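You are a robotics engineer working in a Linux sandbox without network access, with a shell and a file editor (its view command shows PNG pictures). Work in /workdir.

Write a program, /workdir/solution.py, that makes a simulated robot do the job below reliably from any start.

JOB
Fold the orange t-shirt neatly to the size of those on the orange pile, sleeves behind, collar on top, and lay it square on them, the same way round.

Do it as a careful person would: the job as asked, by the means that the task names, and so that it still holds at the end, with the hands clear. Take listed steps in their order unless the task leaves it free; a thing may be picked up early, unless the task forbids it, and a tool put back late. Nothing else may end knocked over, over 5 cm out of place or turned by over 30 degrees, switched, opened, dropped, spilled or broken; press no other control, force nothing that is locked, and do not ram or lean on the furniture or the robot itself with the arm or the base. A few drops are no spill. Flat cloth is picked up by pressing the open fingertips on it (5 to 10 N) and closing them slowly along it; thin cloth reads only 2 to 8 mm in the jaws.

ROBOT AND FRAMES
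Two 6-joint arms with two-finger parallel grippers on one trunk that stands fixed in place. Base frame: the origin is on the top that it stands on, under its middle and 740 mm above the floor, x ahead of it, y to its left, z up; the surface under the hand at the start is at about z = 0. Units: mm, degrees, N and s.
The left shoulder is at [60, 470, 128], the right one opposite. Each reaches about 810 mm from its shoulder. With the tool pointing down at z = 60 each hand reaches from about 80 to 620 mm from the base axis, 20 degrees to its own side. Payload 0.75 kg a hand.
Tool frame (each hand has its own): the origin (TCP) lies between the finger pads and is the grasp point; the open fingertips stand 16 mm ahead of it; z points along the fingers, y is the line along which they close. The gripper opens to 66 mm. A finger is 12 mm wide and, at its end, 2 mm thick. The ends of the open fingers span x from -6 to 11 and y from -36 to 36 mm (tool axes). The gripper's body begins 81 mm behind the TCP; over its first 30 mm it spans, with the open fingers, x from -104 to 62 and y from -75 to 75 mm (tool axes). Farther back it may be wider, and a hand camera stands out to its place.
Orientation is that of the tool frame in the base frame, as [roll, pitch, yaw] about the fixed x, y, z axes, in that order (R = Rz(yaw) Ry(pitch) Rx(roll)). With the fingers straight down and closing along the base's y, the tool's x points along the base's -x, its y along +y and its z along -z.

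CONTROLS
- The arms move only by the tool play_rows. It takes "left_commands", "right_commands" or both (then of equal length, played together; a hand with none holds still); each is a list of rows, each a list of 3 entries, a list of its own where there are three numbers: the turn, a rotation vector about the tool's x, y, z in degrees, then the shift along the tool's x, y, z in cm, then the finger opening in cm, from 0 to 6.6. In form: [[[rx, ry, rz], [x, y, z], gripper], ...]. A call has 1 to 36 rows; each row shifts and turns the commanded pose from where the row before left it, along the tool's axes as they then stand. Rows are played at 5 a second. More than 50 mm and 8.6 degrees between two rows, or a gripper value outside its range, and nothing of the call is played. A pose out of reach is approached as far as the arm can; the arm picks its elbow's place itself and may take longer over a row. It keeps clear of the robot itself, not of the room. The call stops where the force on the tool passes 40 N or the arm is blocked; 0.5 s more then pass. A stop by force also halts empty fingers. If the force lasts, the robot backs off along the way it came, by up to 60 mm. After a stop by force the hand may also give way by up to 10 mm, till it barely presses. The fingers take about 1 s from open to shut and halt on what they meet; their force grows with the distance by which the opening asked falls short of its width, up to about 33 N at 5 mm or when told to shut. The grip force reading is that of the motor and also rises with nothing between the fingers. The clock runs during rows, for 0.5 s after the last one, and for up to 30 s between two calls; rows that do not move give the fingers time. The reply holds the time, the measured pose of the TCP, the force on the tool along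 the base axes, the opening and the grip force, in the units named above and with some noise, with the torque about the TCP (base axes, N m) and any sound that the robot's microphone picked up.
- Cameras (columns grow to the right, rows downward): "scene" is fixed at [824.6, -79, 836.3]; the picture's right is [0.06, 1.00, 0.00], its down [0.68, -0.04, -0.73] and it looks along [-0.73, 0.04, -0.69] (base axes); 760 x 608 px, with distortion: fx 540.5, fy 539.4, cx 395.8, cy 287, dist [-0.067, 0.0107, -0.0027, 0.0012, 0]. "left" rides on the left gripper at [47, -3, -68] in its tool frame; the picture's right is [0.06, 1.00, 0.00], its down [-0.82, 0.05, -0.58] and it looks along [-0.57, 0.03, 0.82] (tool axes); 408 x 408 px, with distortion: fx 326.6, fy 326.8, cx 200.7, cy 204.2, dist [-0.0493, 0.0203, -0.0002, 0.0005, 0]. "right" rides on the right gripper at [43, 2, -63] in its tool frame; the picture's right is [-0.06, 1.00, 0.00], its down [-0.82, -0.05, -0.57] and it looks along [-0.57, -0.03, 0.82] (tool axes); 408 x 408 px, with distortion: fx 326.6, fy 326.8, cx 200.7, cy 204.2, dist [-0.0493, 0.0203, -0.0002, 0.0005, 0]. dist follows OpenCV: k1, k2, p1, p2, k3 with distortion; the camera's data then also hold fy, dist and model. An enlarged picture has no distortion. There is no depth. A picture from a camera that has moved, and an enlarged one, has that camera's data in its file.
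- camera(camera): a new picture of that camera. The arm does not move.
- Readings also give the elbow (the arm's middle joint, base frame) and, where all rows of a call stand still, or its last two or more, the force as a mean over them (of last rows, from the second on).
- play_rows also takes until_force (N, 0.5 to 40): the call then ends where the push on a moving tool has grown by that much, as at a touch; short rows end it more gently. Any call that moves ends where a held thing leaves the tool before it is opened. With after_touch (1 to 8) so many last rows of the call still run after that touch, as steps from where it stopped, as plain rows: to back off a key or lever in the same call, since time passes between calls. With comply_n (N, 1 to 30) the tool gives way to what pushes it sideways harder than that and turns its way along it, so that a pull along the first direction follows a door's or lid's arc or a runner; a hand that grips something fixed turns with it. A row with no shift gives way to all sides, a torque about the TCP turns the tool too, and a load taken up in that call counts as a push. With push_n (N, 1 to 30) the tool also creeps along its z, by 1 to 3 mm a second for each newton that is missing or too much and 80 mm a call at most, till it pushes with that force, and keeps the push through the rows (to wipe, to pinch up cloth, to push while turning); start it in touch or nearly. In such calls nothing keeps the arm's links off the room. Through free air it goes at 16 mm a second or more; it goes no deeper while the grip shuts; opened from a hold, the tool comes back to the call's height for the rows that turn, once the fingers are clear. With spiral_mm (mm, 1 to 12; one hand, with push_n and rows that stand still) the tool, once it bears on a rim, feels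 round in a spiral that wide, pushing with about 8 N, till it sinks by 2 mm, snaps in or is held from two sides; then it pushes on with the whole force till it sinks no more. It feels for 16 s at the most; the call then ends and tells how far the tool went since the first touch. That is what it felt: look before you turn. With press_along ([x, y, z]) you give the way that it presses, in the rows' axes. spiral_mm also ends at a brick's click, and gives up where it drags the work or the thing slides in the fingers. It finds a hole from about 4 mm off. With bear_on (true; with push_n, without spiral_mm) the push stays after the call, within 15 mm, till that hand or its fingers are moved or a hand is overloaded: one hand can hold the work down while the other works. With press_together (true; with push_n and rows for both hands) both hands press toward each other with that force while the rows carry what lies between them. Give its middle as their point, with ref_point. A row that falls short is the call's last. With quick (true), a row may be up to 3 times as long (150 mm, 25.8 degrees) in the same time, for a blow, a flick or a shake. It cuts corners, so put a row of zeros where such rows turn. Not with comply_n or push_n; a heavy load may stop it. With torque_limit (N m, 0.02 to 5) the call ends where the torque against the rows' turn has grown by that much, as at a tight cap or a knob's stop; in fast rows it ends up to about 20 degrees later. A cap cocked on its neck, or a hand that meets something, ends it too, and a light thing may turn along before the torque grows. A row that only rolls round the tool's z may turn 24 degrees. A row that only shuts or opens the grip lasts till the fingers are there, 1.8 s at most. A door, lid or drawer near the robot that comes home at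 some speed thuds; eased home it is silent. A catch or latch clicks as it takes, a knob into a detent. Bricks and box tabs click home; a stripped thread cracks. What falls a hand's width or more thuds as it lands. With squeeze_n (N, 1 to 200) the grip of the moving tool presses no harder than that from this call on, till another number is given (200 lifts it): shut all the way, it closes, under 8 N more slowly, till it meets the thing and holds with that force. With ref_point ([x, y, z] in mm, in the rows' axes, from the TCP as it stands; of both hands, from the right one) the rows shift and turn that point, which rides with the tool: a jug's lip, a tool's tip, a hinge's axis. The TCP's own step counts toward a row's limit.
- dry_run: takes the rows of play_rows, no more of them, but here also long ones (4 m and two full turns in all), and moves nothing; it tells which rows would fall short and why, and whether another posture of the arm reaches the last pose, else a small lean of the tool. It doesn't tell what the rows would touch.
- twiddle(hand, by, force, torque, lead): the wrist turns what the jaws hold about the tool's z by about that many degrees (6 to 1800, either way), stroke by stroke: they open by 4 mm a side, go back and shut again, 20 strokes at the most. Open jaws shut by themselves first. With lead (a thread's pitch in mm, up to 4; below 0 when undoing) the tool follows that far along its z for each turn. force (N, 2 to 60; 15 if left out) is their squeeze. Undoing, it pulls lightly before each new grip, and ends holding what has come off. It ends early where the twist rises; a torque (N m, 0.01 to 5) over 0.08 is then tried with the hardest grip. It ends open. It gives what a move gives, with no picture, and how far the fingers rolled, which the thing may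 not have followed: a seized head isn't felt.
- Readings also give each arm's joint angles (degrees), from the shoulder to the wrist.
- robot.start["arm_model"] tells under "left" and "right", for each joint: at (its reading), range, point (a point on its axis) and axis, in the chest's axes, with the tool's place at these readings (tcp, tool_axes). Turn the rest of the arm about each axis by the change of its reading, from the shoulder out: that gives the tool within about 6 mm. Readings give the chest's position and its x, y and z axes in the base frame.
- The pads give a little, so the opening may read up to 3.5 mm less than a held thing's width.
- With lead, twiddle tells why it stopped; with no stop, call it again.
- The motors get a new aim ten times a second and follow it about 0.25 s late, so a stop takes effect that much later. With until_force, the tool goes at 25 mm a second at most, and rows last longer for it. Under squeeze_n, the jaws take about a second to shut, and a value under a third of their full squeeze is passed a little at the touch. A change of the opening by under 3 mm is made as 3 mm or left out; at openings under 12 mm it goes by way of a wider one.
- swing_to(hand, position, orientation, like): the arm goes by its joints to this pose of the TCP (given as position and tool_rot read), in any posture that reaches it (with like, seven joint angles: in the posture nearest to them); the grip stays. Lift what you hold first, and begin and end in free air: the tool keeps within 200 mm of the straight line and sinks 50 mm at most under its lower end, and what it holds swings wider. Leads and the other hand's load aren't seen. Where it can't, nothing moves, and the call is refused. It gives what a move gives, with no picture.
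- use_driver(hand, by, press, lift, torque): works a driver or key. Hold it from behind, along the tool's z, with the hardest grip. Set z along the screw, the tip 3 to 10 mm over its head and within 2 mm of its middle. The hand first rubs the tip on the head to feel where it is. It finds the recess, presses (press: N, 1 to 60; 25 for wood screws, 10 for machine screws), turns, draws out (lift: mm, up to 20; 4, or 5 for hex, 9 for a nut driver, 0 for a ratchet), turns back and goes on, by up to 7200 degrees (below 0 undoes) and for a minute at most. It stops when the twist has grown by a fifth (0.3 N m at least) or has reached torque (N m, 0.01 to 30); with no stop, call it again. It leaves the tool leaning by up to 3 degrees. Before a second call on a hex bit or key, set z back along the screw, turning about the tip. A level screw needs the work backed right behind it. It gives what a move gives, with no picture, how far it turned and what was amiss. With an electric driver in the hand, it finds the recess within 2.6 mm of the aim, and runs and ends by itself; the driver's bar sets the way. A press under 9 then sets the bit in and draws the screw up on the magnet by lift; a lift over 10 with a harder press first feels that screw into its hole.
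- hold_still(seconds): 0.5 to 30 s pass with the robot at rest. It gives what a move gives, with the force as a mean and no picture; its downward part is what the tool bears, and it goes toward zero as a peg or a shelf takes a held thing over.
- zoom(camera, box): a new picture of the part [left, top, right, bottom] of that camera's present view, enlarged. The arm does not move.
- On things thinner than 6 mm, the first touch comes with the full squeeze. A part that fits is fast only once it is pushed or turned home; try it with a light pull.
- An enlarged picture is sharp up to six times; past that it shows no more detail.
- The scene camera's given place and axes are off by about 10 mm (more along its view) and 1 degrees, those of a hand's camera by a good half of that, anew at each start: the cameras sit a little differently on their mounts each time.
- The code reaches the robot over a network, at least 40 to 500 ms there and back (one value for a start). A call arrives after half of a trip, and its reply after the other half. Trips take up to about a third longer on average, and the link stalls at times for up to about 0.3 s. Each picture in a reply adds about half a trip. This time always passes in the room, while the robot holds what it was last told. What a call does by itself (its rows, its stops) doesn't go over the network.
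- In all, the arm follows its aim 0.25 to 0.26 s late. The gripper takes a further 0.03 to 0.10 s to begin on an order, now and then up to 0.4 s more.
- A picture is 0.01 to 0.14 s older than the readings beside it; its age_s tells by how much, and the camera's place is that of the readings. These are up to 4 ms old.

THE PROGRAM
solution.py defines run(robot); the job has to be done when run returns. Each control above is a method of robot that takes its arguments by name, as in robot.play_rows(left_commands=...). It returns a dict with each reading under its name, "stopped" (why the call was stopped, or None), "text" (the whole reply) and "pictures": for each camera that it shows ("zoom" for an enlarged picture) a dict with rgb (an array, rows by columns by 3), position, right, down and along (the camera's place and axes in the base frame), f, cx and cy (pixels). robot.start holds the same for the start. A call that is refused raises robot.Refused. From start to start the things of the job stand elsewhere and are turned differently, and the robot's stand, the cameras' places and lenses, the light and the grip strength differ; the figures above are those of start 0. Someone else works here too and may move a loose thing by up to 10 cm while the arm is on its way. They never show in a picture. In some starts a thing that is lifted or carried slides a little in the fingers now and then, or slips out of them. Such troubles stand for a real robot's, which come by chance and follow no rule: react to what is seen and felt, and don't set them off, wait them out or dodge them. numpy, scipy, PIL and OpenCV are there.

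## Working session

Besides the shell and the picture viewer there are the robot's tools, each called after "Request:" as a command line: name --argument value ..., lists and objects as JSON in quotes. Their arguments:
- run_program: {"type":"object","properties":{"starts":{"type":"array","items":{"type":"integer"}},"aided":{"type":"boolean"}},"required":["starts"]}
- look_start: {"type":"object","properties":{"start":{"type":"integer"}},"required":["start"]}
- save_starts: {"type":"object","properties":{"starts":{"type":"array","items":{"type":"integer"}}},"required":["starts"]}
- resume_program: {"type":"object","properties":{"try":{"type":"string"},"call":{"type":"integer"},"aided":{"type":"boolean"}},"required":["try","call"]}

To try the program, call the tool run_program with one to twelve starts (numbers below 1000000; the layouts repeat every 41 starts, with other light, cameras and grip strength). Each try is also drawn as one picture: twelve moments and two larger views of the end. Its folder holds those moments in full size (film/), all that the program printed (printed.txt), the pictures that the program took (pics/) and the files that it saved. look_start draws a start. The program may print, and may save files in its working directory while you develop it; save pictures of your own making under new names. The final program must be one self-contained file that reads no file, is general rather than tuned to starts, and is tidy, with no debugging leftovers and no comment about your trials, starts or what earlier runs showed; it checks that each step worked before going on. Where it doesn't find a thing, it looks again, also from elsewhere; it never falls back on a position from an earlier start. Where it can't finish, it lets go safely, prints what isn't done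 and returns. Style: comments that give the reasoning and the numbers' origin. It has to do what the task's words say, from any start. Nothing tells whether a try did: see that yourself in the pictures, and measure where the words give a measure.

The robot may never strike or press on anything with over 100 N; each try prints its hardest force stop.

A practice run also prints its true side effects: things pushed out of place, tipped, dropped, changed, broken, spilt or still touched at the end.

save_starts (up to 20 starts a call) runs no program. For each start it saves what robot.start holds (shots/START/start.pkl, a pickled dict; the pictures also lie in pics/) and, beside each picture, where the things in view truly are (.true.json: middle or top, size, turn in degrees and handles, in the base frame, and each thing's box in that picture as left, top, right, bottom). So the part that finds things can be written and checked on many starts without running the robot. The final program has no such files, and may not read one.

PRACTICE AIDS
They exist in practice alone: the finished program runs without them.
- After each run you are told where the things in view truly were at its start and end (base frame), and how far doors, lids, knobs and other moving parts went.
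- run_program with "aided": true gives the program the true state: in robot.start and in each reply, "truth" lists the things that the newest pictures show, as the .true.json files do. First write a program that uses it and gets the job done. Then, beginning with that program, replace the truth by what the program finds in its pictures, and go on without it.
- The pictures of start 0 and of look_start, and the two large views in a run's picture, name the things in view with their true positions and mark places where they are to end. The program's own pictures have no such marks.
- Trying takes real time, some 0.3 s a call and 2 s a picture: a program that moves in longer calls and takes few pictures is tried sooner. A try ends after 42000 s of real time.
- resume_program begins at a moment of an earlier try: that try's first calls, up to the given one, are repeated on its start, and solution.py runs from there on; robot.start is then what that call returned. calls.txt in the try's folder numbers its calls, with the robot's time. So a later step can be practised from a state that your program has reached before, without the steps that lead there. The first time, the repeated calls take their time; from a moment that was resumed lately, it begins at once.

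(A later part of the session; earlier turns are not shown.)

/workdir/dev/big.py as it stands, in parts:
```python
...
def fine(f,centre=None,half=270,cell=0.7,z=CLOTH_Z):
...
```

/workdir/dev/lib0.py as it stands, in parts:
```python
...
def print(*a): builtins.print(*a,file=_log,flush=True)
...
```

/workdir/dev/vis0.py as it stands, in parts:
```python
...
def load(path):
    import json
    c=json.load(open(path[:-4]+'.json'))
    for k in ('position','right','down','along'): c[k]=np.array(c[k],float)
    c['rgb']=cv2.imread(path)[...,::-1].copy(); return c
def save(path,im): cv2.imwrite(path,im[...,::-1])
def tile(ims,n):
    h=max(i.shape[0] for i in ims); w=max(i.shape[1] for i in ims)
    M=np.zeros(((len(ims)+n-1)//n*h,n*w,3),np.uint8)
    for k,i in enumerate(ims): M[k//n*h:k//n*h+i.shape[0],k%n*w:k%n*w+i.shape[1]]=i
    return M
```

```bash
cd /workdir/dev; cat m.py r.py big.py brief.py t10.py layouts.py build.sh d.py
```

```text
# ---------------------------------------------------------------------------
# The job
# ---------------------------------------------------------------------------

class GiveUp(Exception):
    """The job cannot be finished."""


class Misfolded(Exception):
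    """The shirt has to be spread anew."""


class Job:
    def __init__(self, robot):
        self.arms = Arms(robot)
        self.eyes = Eyes(robot, self.arms)
        self.folds = Folds()
        self.pile = self.room = self.far_edge = self.stops = self.places = None
        self.table = self.mask = None  # the newest map of the shirt, and where it covers the table
        self.grips_left = 60
        self.looks = 0  #D

    # --- Finding things

    def survey(self):
        """A map of all the table in front of the robot."""
        x, y = GRID[..., 0], GRID[..., 1]
        front = ((x > 0) & (x < 700) & (np.abs(y) < 520) & (np.hypot(x, y) > 80)
                 & (np.hypot(x - SHOULDER['left'][0], np.abs(y) - SHOULDER['left'][1]) > 150))
        self.park()
        table = TableMap([self.eyes.take('scene')], z=FEATURE_Z)
        return self.eyes.fill(table, lambda seen: front | grown(seen.orange, 30), 8)

    def calibrate(self):
        table = self.survey()
        centres = [middle_of(mask) for mask in pieces(table.orange, neck=35)]
        views = list(table.views)
        for hand in HANDS:
            self.arms.go_park(other(hand))
            views += self.eyes.varied_views(hand, centres, 9, 0)
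        pairs = matched_rays(views, centres)
        errors, gaps = fit_errors(views, pairs)
        log('calibrated', len(gaps), np.median(gaps), errors)  #D
        self.eyes.errors = errors
        self.arms.offset = {hand: errors[hand][:6] for hand in HANDS}
        views = [view.correct(errors) for view in views]
        pile, others = find_pile(TableMap(views, z=FEATURE_Z))
        self.far_edge = TableMap(views, z=0.0).far_edge()
        self.set_pile(pile)
        return outline(others[0])

    def set_pile(self, pile):
        moved = self.pile is None or distance(pile.corners(), self.pile.corners()).max() > 25
        pile.top = PILE_TOP
        self.pile, self.room = pile, Room(pile, self.far_edge)
        log('pile', self.pile.__dict__, 'edge', self.far_edge)  #D
        if moved:
            t0 = time.time()  #D
            self.stops = stopovers(self.room, pile)
            self.places = flat_places(self.room, self.stops)
            log('places %.0f s' % (time.time() - t0), [(int(c), l.origin, l.angle) for c, l in self.places[:3]])  #D

    def measure_pile(self):
        """Finds the pile anew, from straight above, in case it has been moved."""
        near, shirt = polygon_mask(self.pile.corners(margin=25)), grown(self.mask, 12)
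        self.park()
        table = self.eyes.fill(TableMap(z=FEATURE_Z), lambda seen: (near | grown(seen.orange & ~shirt, 20))
                               & (self.room.to_robot > 20), 3)
        pile, _ = find_pile(table, ~shirt)
        self.note('pile', table)  #D
        if pile is None:
            pile, _ = find_pile(self.survey(), ~shirt)
        if pile is None:
            raise GiveUp('the pile is not to be seen')
        self.set_pile(pile)

    def park(self):
        for hand in HANDS:
            self.arms.go_park(hand)

    def note(self, tag, table, **more):  #D
        self.looks += 1  #D
        dump('look%02d' % self.looks, dict(views=[v.__dict__ for v in table.views], pile=self.pile.__dict__, edge=self.far_edge, errors=self.eyes.errors, truth=self.arms.reply.get('truth'), commanded=self.arms.commanded, clock=self.arms.reply['clock'], marks=getattr(self, 'marks', []), tag=tag, z=table.z, felt=self.arms.table_felt, **more))  #D
        log('LOOK', self.looks, tag, len(table.views), 't', self.arms.reply['clock'], [(t['centre'], t.get('top_z'), t.get('lies_open')) for t in self.arms.reply.get('truth', []) if 'neck' in t])  #D

    def look(self, expected, z=CLOTH_Z):
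        """Maps the shirt, which is expected round these points of the table."""
        near = grown(hull_of(expected), 20)
        off_pile = ~polygon_mask(self.pile.corners(margin=14))
        free = (self.room.to_things > 10) & (self.room.to_edge > -40)
        self.park()
        table = TableMap(z=z, pile=self.pile)
        for region in (near, free):
            self.eyes.fill(table, lambda seen: free & (region | grown(seen.orange & off_pile, 30)), 6)
            if found := pieces(table.orange & off_pile):
                self.table, self.mask = table, found[0]
                self.note(getattr(self, 'tag', ''), table)  #D
                return
        raise GiveUp('the shirt is not to be seen')

    # --- Handling

    def attempt(self, moves, carry):
        """Runs moves, which grip and carry, and lets go whatever happens. Tells whether all went as planned."""
        self.grips_left -= 1
        if self.grips_left < 0:
            raise GiveUp('too many tries')
        log('CARRY', self.tag, '%.2f' % carry.strain, {h: (w[0, :4], w[-1, :4]) for h, w in carry.ways.items()})  #D
        self.marks = [w[i, :2] for w in carry.ways.values() for i in (0, -1)]  #D
        try:
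            moves()
            return True
        except Blocked as trouble:
            log('BLOCKED', trouble)  #D
            return False
        finally:
            release(self.arms, list(carry.paths), min(carry.opening - 16, 40))

    def carry_out(self, carry, z=CLOTH_Z):
        """Pinches, carries, lets go and looks."""
        def moves():
            pinch(self.arms, carry)
            top = int(np.argmax(next(iter(carry.ways.values()))[:, 2])) + 2  #D
            if carry.pace > 40: follow(self.arms, carry, 2, top); self.eyes.take('scene'); return follow(self.arms, carry, top)  #D
            follow(self.arms, carry)

        done = self.attempt(moves, carry)
        self.look(carry.footprint if done and carry.footprint is not None else outline(self.mask), z)
        return done

    # --- Spreading

    def spread(self):
        """Lays the shirt out until it is flat, front down and where it can be folded. Returns how it lies."""
        hem, hung, tries = None, False, 0
        while True:
            lie = self.folds.lie(self.mask)
            light, _ = print_marks(self.table, self.mask)
            print_at = middle_of(light) if area(light) > 400 else None
            flat = tracked(fit_lie(self.mask, [[*lie.origin, lie.angle]]), self.mask, (1, -1))
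            log('  area %.0f match %.2f front %d print %s flaws %.0f' % (area(self.mask) / 1000, lie.match, front_up(lie, print_at), print_at, flaws(flat, self.mask)), flat.origin, flat.angle)  #D
            if (print_at is None and flaws(flat, self.mask) < FLAT_ENOUGH
                    and np.isfinite(folding_strain(self.room, flat, self.stops))):
                return flat
            if hem and hem.full and print_at is not None:
                hem.side, hem.sure = -hem.side, True
            elif hem and hem.full:
                hem.sure = True
            carry = hem and tries < 4 and self.lay_by_hem(self.hem_again(hem), hem.side if hem.sure else 0)
            if not carry and lie.match > 0.84:
                carry = self.lay_by_fit(lie, print_at, tries < 4)
            if not carry and hung:
                carry = self.lay_by_ends()
            carry = carry or self.hang(hung)
            tries = tries + 1 if carry.by_hem else 0
            hung = self.carry_out(carry) and carry.footprint is not None or hung
            hem = carry if carry.by_hem else None

    def hem_again(self, last):
        """The grips at the hem's corners, which the last lay has left on top and in front; None if they are not there."""
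        grips = []
        for released, opposite in zip(last.released, last.released[::-1]):
            outward = unit(last.direction + unit(released - opposite))
            corner = corner_near(self.mask, released + 24 * outward, outward)
            if distance(corner, released) > 70:
                return None
            grips.append(corner - 24 * outward)
        return grips

    def lay_by_hem(self, grips, side):
        """side: toward which side of the grips' line the hands must lead for the front to end down; 0 if unknown."""
        if grips is None:
            return None
        lays = Lays(grips, 2 * HEM_GRIP[1] + 6, HEM_DROP, (side,) if side else (1, -1))
        carry, full = lays.onto(self.places), True
        if not carry or (side and 30 * carry.strain > self.places[0][0] + SWAP):
            swap = lays.crosswise(self.room)
            log('  swap?', carry and 30 * carry.strain, swap and 30 * swap.strain)  #D
            if swap and (not carry or 30 * swap.strain < 45):
                carry, full = swap, False
        if carry:
            carry.by_hem, carry.full, carry.sure = True, full, bool(side)
            self.tag = 'hem' if full else 'swap'  #D
        return carry

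    def lay_by_fit(self, lie, print_at, by_hem):
        """The hem's corners make the shirt flat; the cuffs, or a corner and the far cuff, bring them out."""
        def grips(*corners):
            if all(lie.is_free(mirrored(corner, side)) for corner, _, side in corners):
                return [corner_grip(lie, self.mask, mirrored(corner, side), mirrored(grip, side)) for corner, grip, side in corners]
            return None

        carry = by_hem and self.lay_by_hem(grips((HEM, HEM_GRIP, 1), (HEM, HEM_GRIP, -1)), front_up(lie, print_at))
        if not carry and (cuffs := grips((CUFF_TOP, CUFF_GRIP, 1), (CUFF_TOP, CUFF_GRIP, -1))):
            carry = Lays(cuffs, 2 * CUFF_GRIP[1], 345.0).anywhere(self.room)
            self.tag = 'cuffs'  #D
        for side in (1, -1):
            if not carry and (ends := grips((HEM, HEM_GRIP, side), (CUFF_TOP, CUFF_GRIP, -side))):
                carry = Lays(ends, 480.0, 290.0).anywhere(self.room)
                self.tag = 'diag'  #D
        return carry

    def lay_by_ends(self):
        """Laid in a line, the shirt has a hem corner at one end and the far cuff at the other."""
        ends = farthest_pair(self.mask)
        if distance(*ends) < 455:
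            return None
        grips = [tip_near(self.mask, end)[0] for end in ends]
        apart_now = distance(*grips)
        self.tag = 'ends'  #D
        return Lays(grips, max(min(apart_now + 35, 485), apart_now + 5), 290.0).anywhere(self.room)

    def hang(self, hung):
        """Hangs the shirt up by what stands out most; after a lay that is the end that trailed."""
        points = outline(self.mask)[::4]
        if hung and self.released is not None:
            order = np.argsort(-distance(points, self.released))
        else:
            order = np.argsort(-distance(points, middle_of(self.mask)))
        tried = []
        for point in points[order]:
            if all(distance(point, earlier) > 50 for earlier in tried):
                tried.append(point)
                if carry := plan_line(self.room, *tip_near(self.mask, point)):
                    self.released = next(iter(carry.ways.values()))[-1, :2]
                    self.tag = 'hang'  #D
                    return carry
        raise GiveUp('the shirt is out of reach')

    # --- Folding

    def fold_side(self, lie, side, x, line):
        """Turns the edge over at x until it keeps within line. Returns the Lie, which may have shifted."""
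        for tries in range(3):
            spine, out = lie.unfolded(np.array([x, 0.0])), side * left_of(lie.up)
            reach = edge_at(self.mask, spine, out)
            log('  side', side, x, 'reach', reach, 'line', line, lie.origin, lie.angle)  #D
            if reach < line + 22:
                return lie
            # The fold at the hem may have drawn the edge in, or the other way round.
            cloth = max(reach, HEM[1]) if tries == 0 else reach
            carry = plan_side_fold(lie, spine + reach * out, x, side, cloth, line)
            if carry is None:
                break
            self.tag = 'side%+d' % side + ('hem' if x < 100 else 'slv')  #D
            self.carry_out(carry)
            lie = tracked(lie, self.mask, (-1,) if side == 1 else ())
        raise Misfolded

    def fold(self, lie):
        """Folds both sides onto the back and the collar's half over the hem. Returns the folded shirt."""
        for side in (1, -1):
            for x, line in side_lines(self.pile)[::self.order]:
                lie = self.fold_side(lie, side, x, line)
        for _ in range(3):
            feet = [lie.unfolded(np.array([200.0, side * SHOULDER_Y])) for side in (1, -1)]
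            reaches = [edge_at(self.mask, foot, lie.up) for foot in feet]
            log('  shoulders', reaches, lie.origin, lie.angle)  #D
            if max(reaches) < 60:
                break
            carry = min(reaches) > 185 and plan_cross_fold(
                lie, [foot + reach * lie.up for foot, reach in zip(feet, reaches)], self.pile.length)
            if not carry:
                raise Misfolded
            self.tag = 'cross'  #D
            carry.footprint = folded_at(lie, self.pile).corners()
            self.carry_out(carry, FOLDED_Z)
        return self.folded_shirt()

    def folded_shirt(self):
        stack = printed_stack(self.table, self.mask)
        if stack is None:
            raise Misfolded
        sticks_out = (np.abs(stack.local(outline(self.mask))) - (stack.length / 2, stack.width / 2)).max()
        log('  folded %.0f x %.0f sticks %.0f square %.2f' % (stack.width, stack.length, sticks_out, squareness(self.mask)), stack.centre, heading(stack.up))  #D
        return stack

    # --- Onto the pile

    def print_of(self, expected, z):
        """The print's middle and direction on the shirt that is expected there, from one picture; or None."""
        ring = expected.centre + 90 * toward(np.arange(0.0, 360, 30)).T
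        view = self.eyes.view_of(lifted(ring, z))
        if view is None:
            return None
        table = TableMap([view], z)
        self.note('peek', table, centre=expected.centre)  #D
        cloth = table.orange & polygon_mask(expected.corners(margin=25))
        return print_place(table, hull_of(GRID[cloth])) if area(cloth) > SMALLEST_GARMENT else None

    def tow(self, carry, stack, print_turn):
        """print_turn: the angle from the print's direction to the collar's."""
        (hand,) = carry.paths
        scoop(self.arms, carry)
        gripped = self.arms.tip(hand)[:2]
        log('  scooped', self.arms.width(hand), 'grip local', stack.local(gripped), carry.hitch.grip, carry.hitch.lead)  #D
        grips = grips_at(carry.states)
        gone = np.cumsum(np.r_[0, distance(grips[1:], grips[:-1])])
        row = int(np.argmin(np.abs(gone[-1] - gone - 190)))
        if carry.goal is not self.pile or gone[row] < 100:
            return follow(self.arms, carry, 3)
        # How the shirt really trails is seen on the way, while there is still room to steer.
        follow(self.arms, carry, 3, row + 3)
        angle = carry.states[row, 2] - carry.hitch.lead
        here = self.arms.tip(hand)[:2]

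        def at(degrees):
            return Stack(here - carry.hitch.grip @ np.array([toward(degrees), toward(degrees + 90)]),
                         toward(degrees), stack.width, stack.length, 0.0)
        found = self.print_of(at(angle), 35.0)
        off = wrap(heading(found[1]) + print_turn - angle) if found else 0.0
        log('  mid-look off %.1f gone %.0f' % (off, gone[row]), found, here, grips[row])  #D
        # An error in the lead shows in full only after a pull of some bar lengths.
        hitch = Hitch(carry.hitch.grip, carry.hitch.lead - off / (1.15 - np.exp(-gone[row] / TOW_BAR)))
        rest = 2 < abs(off) < 25 and plan_tow_on(self.room, carry, at(angle + off), hitch)
        self.arms.go_park(other(hand))
        if rest:
            log('  rest', rest.states)  #D
            return follow(self.arms, rest)
        return follow(self.arms, carry, row + 3)

    def put_on_pile(self, stack):
        self.measure_pile()
        for _ in range(3):
            carry = plan_transfer(self.room, stack, self.stops, self.mask)
            if carry is None:
                raise GiveUp('no way to tow')
            middle, direction = print_place(self.table, self.mask)
            self.tag = 'tow%.0f' % carry.hitch.lead  #D
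            log('  tow course', carry.states[[0, -1]])  #D
            done = self.attempt(partial(self.tow, carry, stack, heading(stack.up) - heading(direction)), carry)
            if carry.goal is self.pile and done:
                self.park()
                table = self.eyes.fill(TableMap(z=55.0), lambda seen: polygon_mask(self.pile.corners(30)), 3)
                self.note('final', table, centre=self.pile.centre)  #D
                found = print_place(table, hull_of(GRID[table.orange & polygon_mask(self.pile.corners(40))]))
                turned = wrap(heading(found[1]) - heading(direction))
                centre = found[0] + turn(2, turned)[:2, :2] @ (stack.centre - middle)
                log('  FINAL off', self.pile.local(centre), 'turn %.1f' % wrap(heading(stack.up) + turned - heading(self.pile.up)))  #D
                return
            self.look(carry.goal.corners() if done else stack.corners(), FOLDED_Z)
            stack = self.folded_shirt()

    def run(self):
        self.released = None
        self.order = 1 if int(self.arms.reply['left_position'][0] * 10) % 2 else -1  #D
        log('order', self.order)  #D
        self.look(self.calibrate())
        while True:
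            try:
                return self.put_on_pile(self.fold(self.spread()))
            except Misfolded:
                log('MISFOLDED')  #D
                return  #D


PILE_TOP = 42.0
FOLDED_Z = 15.0
FLAT_ENOUGH = 24.0
SWAP = 45.0


def run(robot):
    job = Job(robot)
    job.grips_left = 17  #D
    try:
        job.run()
    except GiveUp as reason:
        log('GIVE UP', reason)  #D
        print('Not done:', reason)
    job.park()


def restore(robot, path, start, z=None):
    """Debug only: a Job from a stored look."""
    D = pickle.load(open(path, 'rb')); S = pickle.load(open('/workdir/shots/%d/start.pkl' % (start % 41), 'rb'))
    class Fake: pass
    fake = Fake(); fake.start = S
    job = Job(fake)
    job.arms.robot = job.eyes.robot = robot
    job.arms.reply = robot.start
    job.arms.commanded = D['commanded']
    job.arms.opening = {h: 66.0 for h in HANDS}
    job.eyes.errors = D['errors']; job.arms.offset = {h: D['errors'][h][:6] for h in HANDS}
    job.far_edge = D['edge']; job.set_pile(Stack(**{k: D['pile'][k] for k in ('centre', 'up', 'width', 'length', 'top')}))
    job.arms.table_felt.update(D.get('felt', {})); job.released = None; job.order = -1; job.tag = 'restored'
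    def mk(d):
        v = View.__new__(View); v.__dict__.update(d); return v
    job.table = TableMap([mk(d) for d in D['views']], z or D.get('z', CLOTH_Z), pile=job.pile)
    job.mask = pieces(job.table.orange & ~polygon_mask(job.pile.corners(14)))[0]
    return job
exec(open('/workdir/dev/looks.py').read().split("if __name__")[0])
def fine(f,centre=None,half=270,cell=0.7,z=CLOTH_Z):
    D=pickle.load(open(f,'rb')); vs=[mkview(d) for d in D['views']]
    if centre is None:
        _,p,T=load_look(f); o=outline(pieces(T.orange&~polygon_mask(p.corners(14)))[0]); centre=(o.min(0)+o.max(0))/2
    P=lifted(plane_grid((-half,half),(-half,half),cell)+centre,z); acc=0; W=1e-9
    for v in vs:
        r=distance(P,v.position); w=((v.sample(v.unhidden().astype(np.float32),P)>0.99)*((v.position[2]-z)/r)**8*(400/r)**2)**3
        acc=acc+w[...,None]*v.sample(v.rgb,P); W=W+w
    im=show(acc/W[...,None])
    q=lambda p:tuple(int(a) for a in (im.shape[0]-1-(np.array(p[:2])-centre+half)/cell)[::-1])
    for t in D['truth'] or []:
        if 'own_corners' in t:
            for k,c in enumerate(t['own_corners']): cv2.circle(im,q(c),3,(255,0,0) if k<2 else (0,0,255),-1)
            cv2.circle(im,q(t['neck']),3,(0,160,0),-1)
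    for g in D.get('marks',[]): cv2.drawMarker(im,q(g),(0,0,0),cv2.MARKER_CROSS,8)
    cv2.putText(im,f.split('runs/')[1][:-4],(3,14),0,.5,(255,0,0),1)
    return im
if __name__=='__main__':
    # big.py cell half cols RUN_startS:look ...
    cell,half,cols=float(sys.argv[1]),float(sys.argv[2]),int(sys.argv[3]); ims=[]
    for a in sys.argv[4:]:
        d,ns=a.split(':')
        for n in ns.split(','):
            if n=='p':
                for f in sorted(glob.glob(f'/workdir/runs/{d}/pilelook*.pkl')): ims.append(fine(f,pickle.load(open(f,'rb'))['pile']['centre'],half,cell,55.))
            else: ims.append(fine(f'/workdir/runs/{d}/look{int(n):02d}.pkl',None,half,cell))
    save('/tmp/a.png',tile(ims,cols))
import sys,glob,re
run=sys.argv[1]
for d in ([f'/workdir/runs/{run}_start{s}' for s in sys.argv[2:]] or sorted(glob.glob(f'/workdir/runs/{run}_*'))):
    out=[]
    for l in open(d+'/log.txt'):
        w=l.split()
        if l.startswith('LOOK'): out.append('['+w[1]+']')
        elif l.startswith('CARRY'): out.append(w[1]+'('+''.join(h[0] for h in ('left','right') if h in l)+')')
        elif l.startswith('  area'): out.append(f'a{w[1]} m{w[3][1:]} f{w[5]}'+('' if w[7]=='None' else 'P')+' x'+w[w.index('flaws')+1])
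        elif l.startswith('  side'): out.append('r%.0f'%float(w[4]))
        elif l.startswith(('BLOCKED','MISF','GIVE','order','  swap','  folded','  FINAL','  mid-look','  scooped','  NOTE')): out.append('<'+' '.join(l.split())[:60]+'>')
    print(d.split('_')[-1]+':',' '.join(out)); print()
import os
os.environ['MODS']='k.py v.py c.py y.py p.py s.py a.py g.py f.py z.py m.py'
exec(open('/workdir/dev/looks.py').read().split("if __name__")[0])
from multiprocessing import Pool
class Stop(Exception): pass
def one(a):
    d,ns=a.split(':'); s=int(d.split('start')[1])%41
    class F: start=pickle.load(open(f'/workdir/shots/{s}/start.pkl','rb'))
    job=Job(F); ims=[]
    for n in ns.split(','):
        f=f'/workdir/runs/{d}/look{int(n):02d}.pkl'
        D,p,T=load_look(f); FREE_Y[:]=[-535,535]; job.far_edge=D['edge']; job.set_pile(p)
        job.table,job.mask=T,pieces(T.orange&~polygon_mask(p.corners(14)))[0]; job.released=None; job.tag=''
        def co(c,z=0): raise Stop(c)
        job.carry_out=co; t=time.time()
        im=show(T.colour); lie=job.folds.lie(job.mask)
        try: job.spread(); txt='FLAT'
        except Stop as e:
            c=e.args[0]; txt=f'{job.tag} {c.strain*30:.0f} f{front_up(lie,(lambda l:middle_of(l) if area(l)>400 else None)(print_marks(T,job.mask)[0]))}'
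            for h,w in c.ways.items():
                cv2.polylines(im,[px(w[:,:2]).astype(np.int32)],False,(255,0,0) if h=='left' else (0,0,255),1); cv2.circle(im,ipx(w[0,:2]),5,(0,0,0),2)
        txt=f'{s}:{n} m{lie.match:.2f} '+txt; print(txt,'%.1fs'%(time.time()-t),flush=True)
        im=cv2.resize(im[30:420,130:590],None,fx=.58,fy=.58,interpolation=cv2.INTER_AREA); cv2.putText(im,txt,(3,12),0,.45,(255,0,255),1); ims.append(im)
    return ims
save('/tmp/a.png',tile(sum(Pool(2).map(one,sys.argv[1:],1),[]),6))
PILES={0:(106,-209,-59),1:(314,391,84),2:(310,346,61),3:(304,364,63),4:(396,338,90),5:(225,249,93),6:(161,-274,-107),7:(172,-184,-78),8:(309,410,102),9:(421,399,97),11:(316,475,63),12:(191,-237,-120),13:(408,428,95),14:(243,215,87),16:(375,286,85),17:(305,309,116),18:(330,406,88),19:(148,-205,-62),20:(329,546,77),21:(373,440,87),22:(264,105,78),23:(247,206,63),25:(146,-199,-92),27:(215,-248,-78),29:(415,465,92),30:(246,280,118),32:(322,357,68),33:(180,-186,-78),34:(179,-252,-110),35:(207,-169,-59),36:(422,390,94),37:(332,338,87),38:(177,-272,-119),39:(222,-189,-73)}
EDGES={0:634,1:597,2:585,3:602,4:582,5:560,6:640,7:622,8:492,9:578,11:590,12:640,13:574,14:466,16:590,17:590,18:594,19:674,20:562,21:590,22:430,23:450,25:690,27:650,29:590,30:438,32:610,33:675,34:660,35:632,36:604,37:590,38:626,39:616}
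def room_of(s):
    x,y,a=PILES[s]; FREE_Y[:]=[-ROOM_HALF_WIDTH,ROOM_HALF_WIDTH]
    return Room(Stack(np.array([x,y],float),toward(a+90.),186.,226.,42.),EDGES[s])
PILES.update({10:(347,398,114),15:(364,445,90),24:(33,215,119),26:(230,-66,-63),28:(291,338,118),31:(319,436,119)})
EDGES.update({10:540,15:584,24:292,26:632,28:596,31:542,14:478,16:540,20:542,23:538,29:594,5:540,22:440})
PILES=dict(sorted(PILES.items()))
#!/bin/bash
# usage: build.sh files...   (concatenates into solution.py)
cd /workdir/dev; cat "$@" > ../solution.py; python -m py_compile ../solution.py && wc -l ../solution.py
# offline helpers
import sys,os
os.chdir('/tmp')
exec(''.join(open('/workdir/dev/'+f).read() for f in os.environ.get('MODS','k.py v.py c.py y.py p.py s.py a.py g.py f.py z.py').split()))
sys.path.insert(0,'/workdir/dev')
from vis0 import tile,save
def mkview(d):
    v=View.__new__(View); v.__dict__.update(d); return v
def show(im):
    "map image -> picture with +x up, +y left"
    im=np.asarray(im)
    if im.dtype==bool: im=im*255
    im=np.clip(im,0,255).astype(np.uint8)
    if im.ndim==2: im=np.dstack([im]*3)
    return np.ascontiguousarray(im[::-1,::-1])
def px(p):
    p=np.asarray(p,float); return np.stack([GRID.shape[1]-1-(p[...,1]-MAP_Y[0])/CELL,GRID.shape[0]-1-(p[...,0]-MAP_X[0])/CELL],-1)
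def ipx(p): return tuple(int(round(v)) for v in px(p))
```

```bash
cd /workdir/runs/020_start8; ls . film pics | head -80; tail -n 40 log.txt | cut -c1-260; tail -n 30 printed.txt
```

```text
.:
calls.txt
film
film.png
log.txt
look01.pkl
look02.pkl
look03.pkl
look04.pkl
look05.pkl
look06.pkl
look07.pkl
look08.pkl
look09.pkl
look10.pkl
look11.pkl
look12.pkl
look13.pkl
look14.pkl
look15.pkl
look16.pkl
pics
printed.txt
solution.py

film:
00_0s.png
01_29s.png
02_67s.png
03_105s.png
04_180s.png
05_248s.png
06_295s.png
07_394s.png
08_521s.png
09_628s.png
10_739s.png
11_839s.png

pics:
000_left.json
000_left.png
000_right.json
000_right.png
000_scene.json
000_scene.png
004_scene.json
004_scene.png
007_left.json
007_left.png
012_right.json
012_right.png
015_left.json
015_left.png
019_left.json
019_left.png
023_right.json
023_right.png
027_left.json
027_left.png
030_right.json
030_right.png
035_left.json
035_left.png
039_left.json
039_left.png
043_left.json
043_left.png
047_left.json
047_left.png
051_left.json
051_left.png
055_left.json
055_left.png
059_left.json
059_left.png
062_left.json
062_left.png
066_left.json
066_left.png
CARRY tow248 0.83 {'left': (array([230. , 114. ,  25.4, 334.8]), array([350.6, 486.5,  72. , 348.9]))}
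  play t=781.6 rows 30 sim 7.7 real 4 l tip [228.8 111.8 115.5] err [-1.1 -2.2  5. ] F [ 0.7 -1.   2.6] w 59.6/0
  play t=783.2 rows 3 sim 1.6 real 1 l tip [230.3 111.3  52.4] err [ 0.4 -2.6  4.8] F [ 0.2 -0.8  2.3] w 59.6/0
  play t=784.8 rows 3 sim 1.6 real 1 l tip [229.5 112.9  28.3] err [-0.1 -3.6  9.5] F [ 0.1  3.2 10.3] w 58.7/0
  play t=786.2 rows 2 sim 1.4 real 1 l tip [228.4 113.9  29.2] err [-1.6 -0.1 -3.1] F [ 1.9 -0.3 -4.2] w 59.6/0
glide [1.6 0.1 1.1]
  play t=787.6 rows 2 sim 1.4 real 1 l tip [224.1 106.4  30.3] err [-1.9  2.5 -2.8] F [-0.8  1.3 -3.1] w 59.6/0
glide [ 1.2 -2.5  0. ]
  play t=789.0 rows 2 sim 1.4 real 2 l tip [221.   93.7  34.3] err [-0.8  1.2  1.2] F [-1.9  3.1  1.3] w 59.6/0
glide [-0.6  0.  -4.1]
  play t=790.3 rows 2 sim 1.3 real 5 l tip [216.4  83.4  33. ] err [-0.4  1.1  3.1] F [-2.3  3.3  1.8] w 59.6/0
glide [-0.6  0.2 -2.8]
  play t=791.6 rows 2 sim 1.3 real 9 l tip [211.1  73.2  30.2] err [-0.6  0.9  2.4] F [-2.3  5.7  1.7] w 59.6/0
glide [-0.2  0.3  0.1]
  play t=793.0 rows 2 sim 1.4 real 10 l tip [206.2  63.4  30.6] err [-0.7  1.1  2.8] F [-2.   4.7  2.2] w 59.6/0
glide [ 0.  -0.  -0.3]
  play t=795.7 rows 1 sim 2.7 real 24 l tip [207.   62.2  30.1] err [-0.  -0.1  2.3] F [-0.4  0.9  0.7] w 5.3/31
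  scooped 5.3 grip local [-42.3 -50.8] [-48.6 -69.1] 247.5
  play t=800.1 rows 17 sim 4.4 real 41 l tip [317.  329.3 105. ] err [-5.6 -3.9  0.8] F [-4.7 -0.4 -0.1] w 5.3/32
  play t=806.8 rows 29 sim 6.7 real 67 r tip [194.5 151.8 360.8] err [-3.2 -1.3 -2.5] F [ -0.8 -12.6  -7.4] w 65.8/0
  play t=808.0 rows 1 sim 1.2 real 11 r tip [194.8 152.  361. ] err [-2.9 -1.1 -2.3] F [ -0.6 -11.6  -6.4] w 65.8/0
LOOK 15 peek 1 t 808.0 [([292.0, 282.0, 50.0], 130.0, 0.21)]
  mid-look off 6.4 gone 280 (array([321.2, 294.4]), array([-1. , -0.1])) [317.  329.3] [322.7 333.3]
  play t=815.5 rows 29 sim 7.5 real 64 r tip [ 303.5 -421.6  271. ] err [ 3.6 -1.8  1.1] F [4.8 1.  3.4] w 65.8/0
  rest [[250.7 178.2  66.3]
 [250.7 178.2  71.8]
 [263.1 216.   71.8]
 [275.5 253.8  71.8]
 [287.9 291.6  71.8]
 [300.4 329.3  71.8]
 [300.4 329.3  72.3]]
  play t=820.2 rows 19 sim 4.7 real 53 l tip [349.9 482.1  66.2] err [-0.6 -4.  -5.9] F [ 5.8 -0.6 -1.5] w 5.1/32
  play t=821.8 rows 1 sim 1.6 real 17 l tip [349.9 482.6  66.5] err [-0.6 -3.6 -5.6] F [ 5.5 -0.1 -1.6] w 40.0/0
  play t=823.5 rows 4 sim 1.7 real 16 l tip [366.2 474.4 140.1] err [-2.4 -0.7 -9.1] F [ 0.8  1.4 -3.2] w 40.0/0
  play t=825.4 rows 5 sim 1.9 real 6 l tip [301.9 421.9 270.1] err [ 1.9  2.1 -0. ] F [4.6 0.5 3.8] w 66.0/0
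  play t=831.3 rows 23 sim 5.9 real 3 l tip [351.9 385.7 491.4] err [-2.6  3.6 -0.5] F [-2.6  3.3 -6.2] w 66.0/0
  play t=832.4 rows 1 sim 1.1 real 1 l tip [351.6 385.7 491.7] err [-2.9  3.6 -0.2] F [-2.2  1.7 -5.4] w 66.0/0
LOOK 16 final 1 t 832.4 [([308.0, 417.0, 58.0], 89.0, 0.27)]
  FINAL off [  4.8 -26. ] turn -21.3
  play t=838.8 rows 23 sim 6.4 real 3 l tip [300.7 420.5 269.8] err [ 0.6  0.6 -0.3] F [ 4.3 -1.1  2.5] w 66.0/0
```

```bash
cd /workdir/dev; python - <<'E'
exec(open('/workdir/dev/big.py').read().split("if __name__=='__main__':\n    # big")[0])
d='/workdir/runs/020_start8/'
ims=[]
for n,z in ((13,15),(14,42),(15,42),(16,55)):
    D=pickle.load(open(d+f'look{n}.pkl','rb'))
    c=D['pile']['centre'] if n!=13 else None
    if n==15: c=np.array([300,320.])
    ims.append(fine(d+f'look{n}.pkl',c,220,0.8,z))
    print(n,D['tag'],[ {k:t[k] for k in t if k in('name','centre','yaw','turn','top_z','size','middle','top')} for t in D['truth']])
save('/tmp/a.png',tile(ims,2))
E
```

```text
13 cross [{'name': 'orange t-shirt', 'centre': [169.0, 9.0, 18.0], 'top_z': 50.0}, {'name': 'folded orange t-shirt', 'centre': [309.0, 410.0, 31.0], 'size': [189.0, 229.0, 21.0], 'yaw': 102.0}, {'name': 'folded orange t-shirt', 'centre': [307.0, 412.0, 10.0], 'size': [189.0, 229.0, 21.0], 'yaw': 99.0}]
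14 pile [{'name': 'orange t-shirt', 'centre': [169.0, 9.0, 18.0], 'top_z': 50.0}]
15 peek [{'name': 'orange t-shirt', 'centre': [292.0, 282.0, 50.0], 'top_z': 130.0}, {'name': 'folded orange t-shirt', 'centre': [309.0, 410.0, 31.0], 'size': [189.0, 229.0, 21.0], 'yaw': 102.0}, {'name': 'folded orange t-shirt', 'centre': [307.0, 412.0, 10.0], 'size': [189.0, 229.0, 21.0], 'yaw': 99.0}]
16 final [{'name': 'orange t-shirt', 'centre': [308.0, 417.0, 58.0], 'top_z': 89.0}]
```

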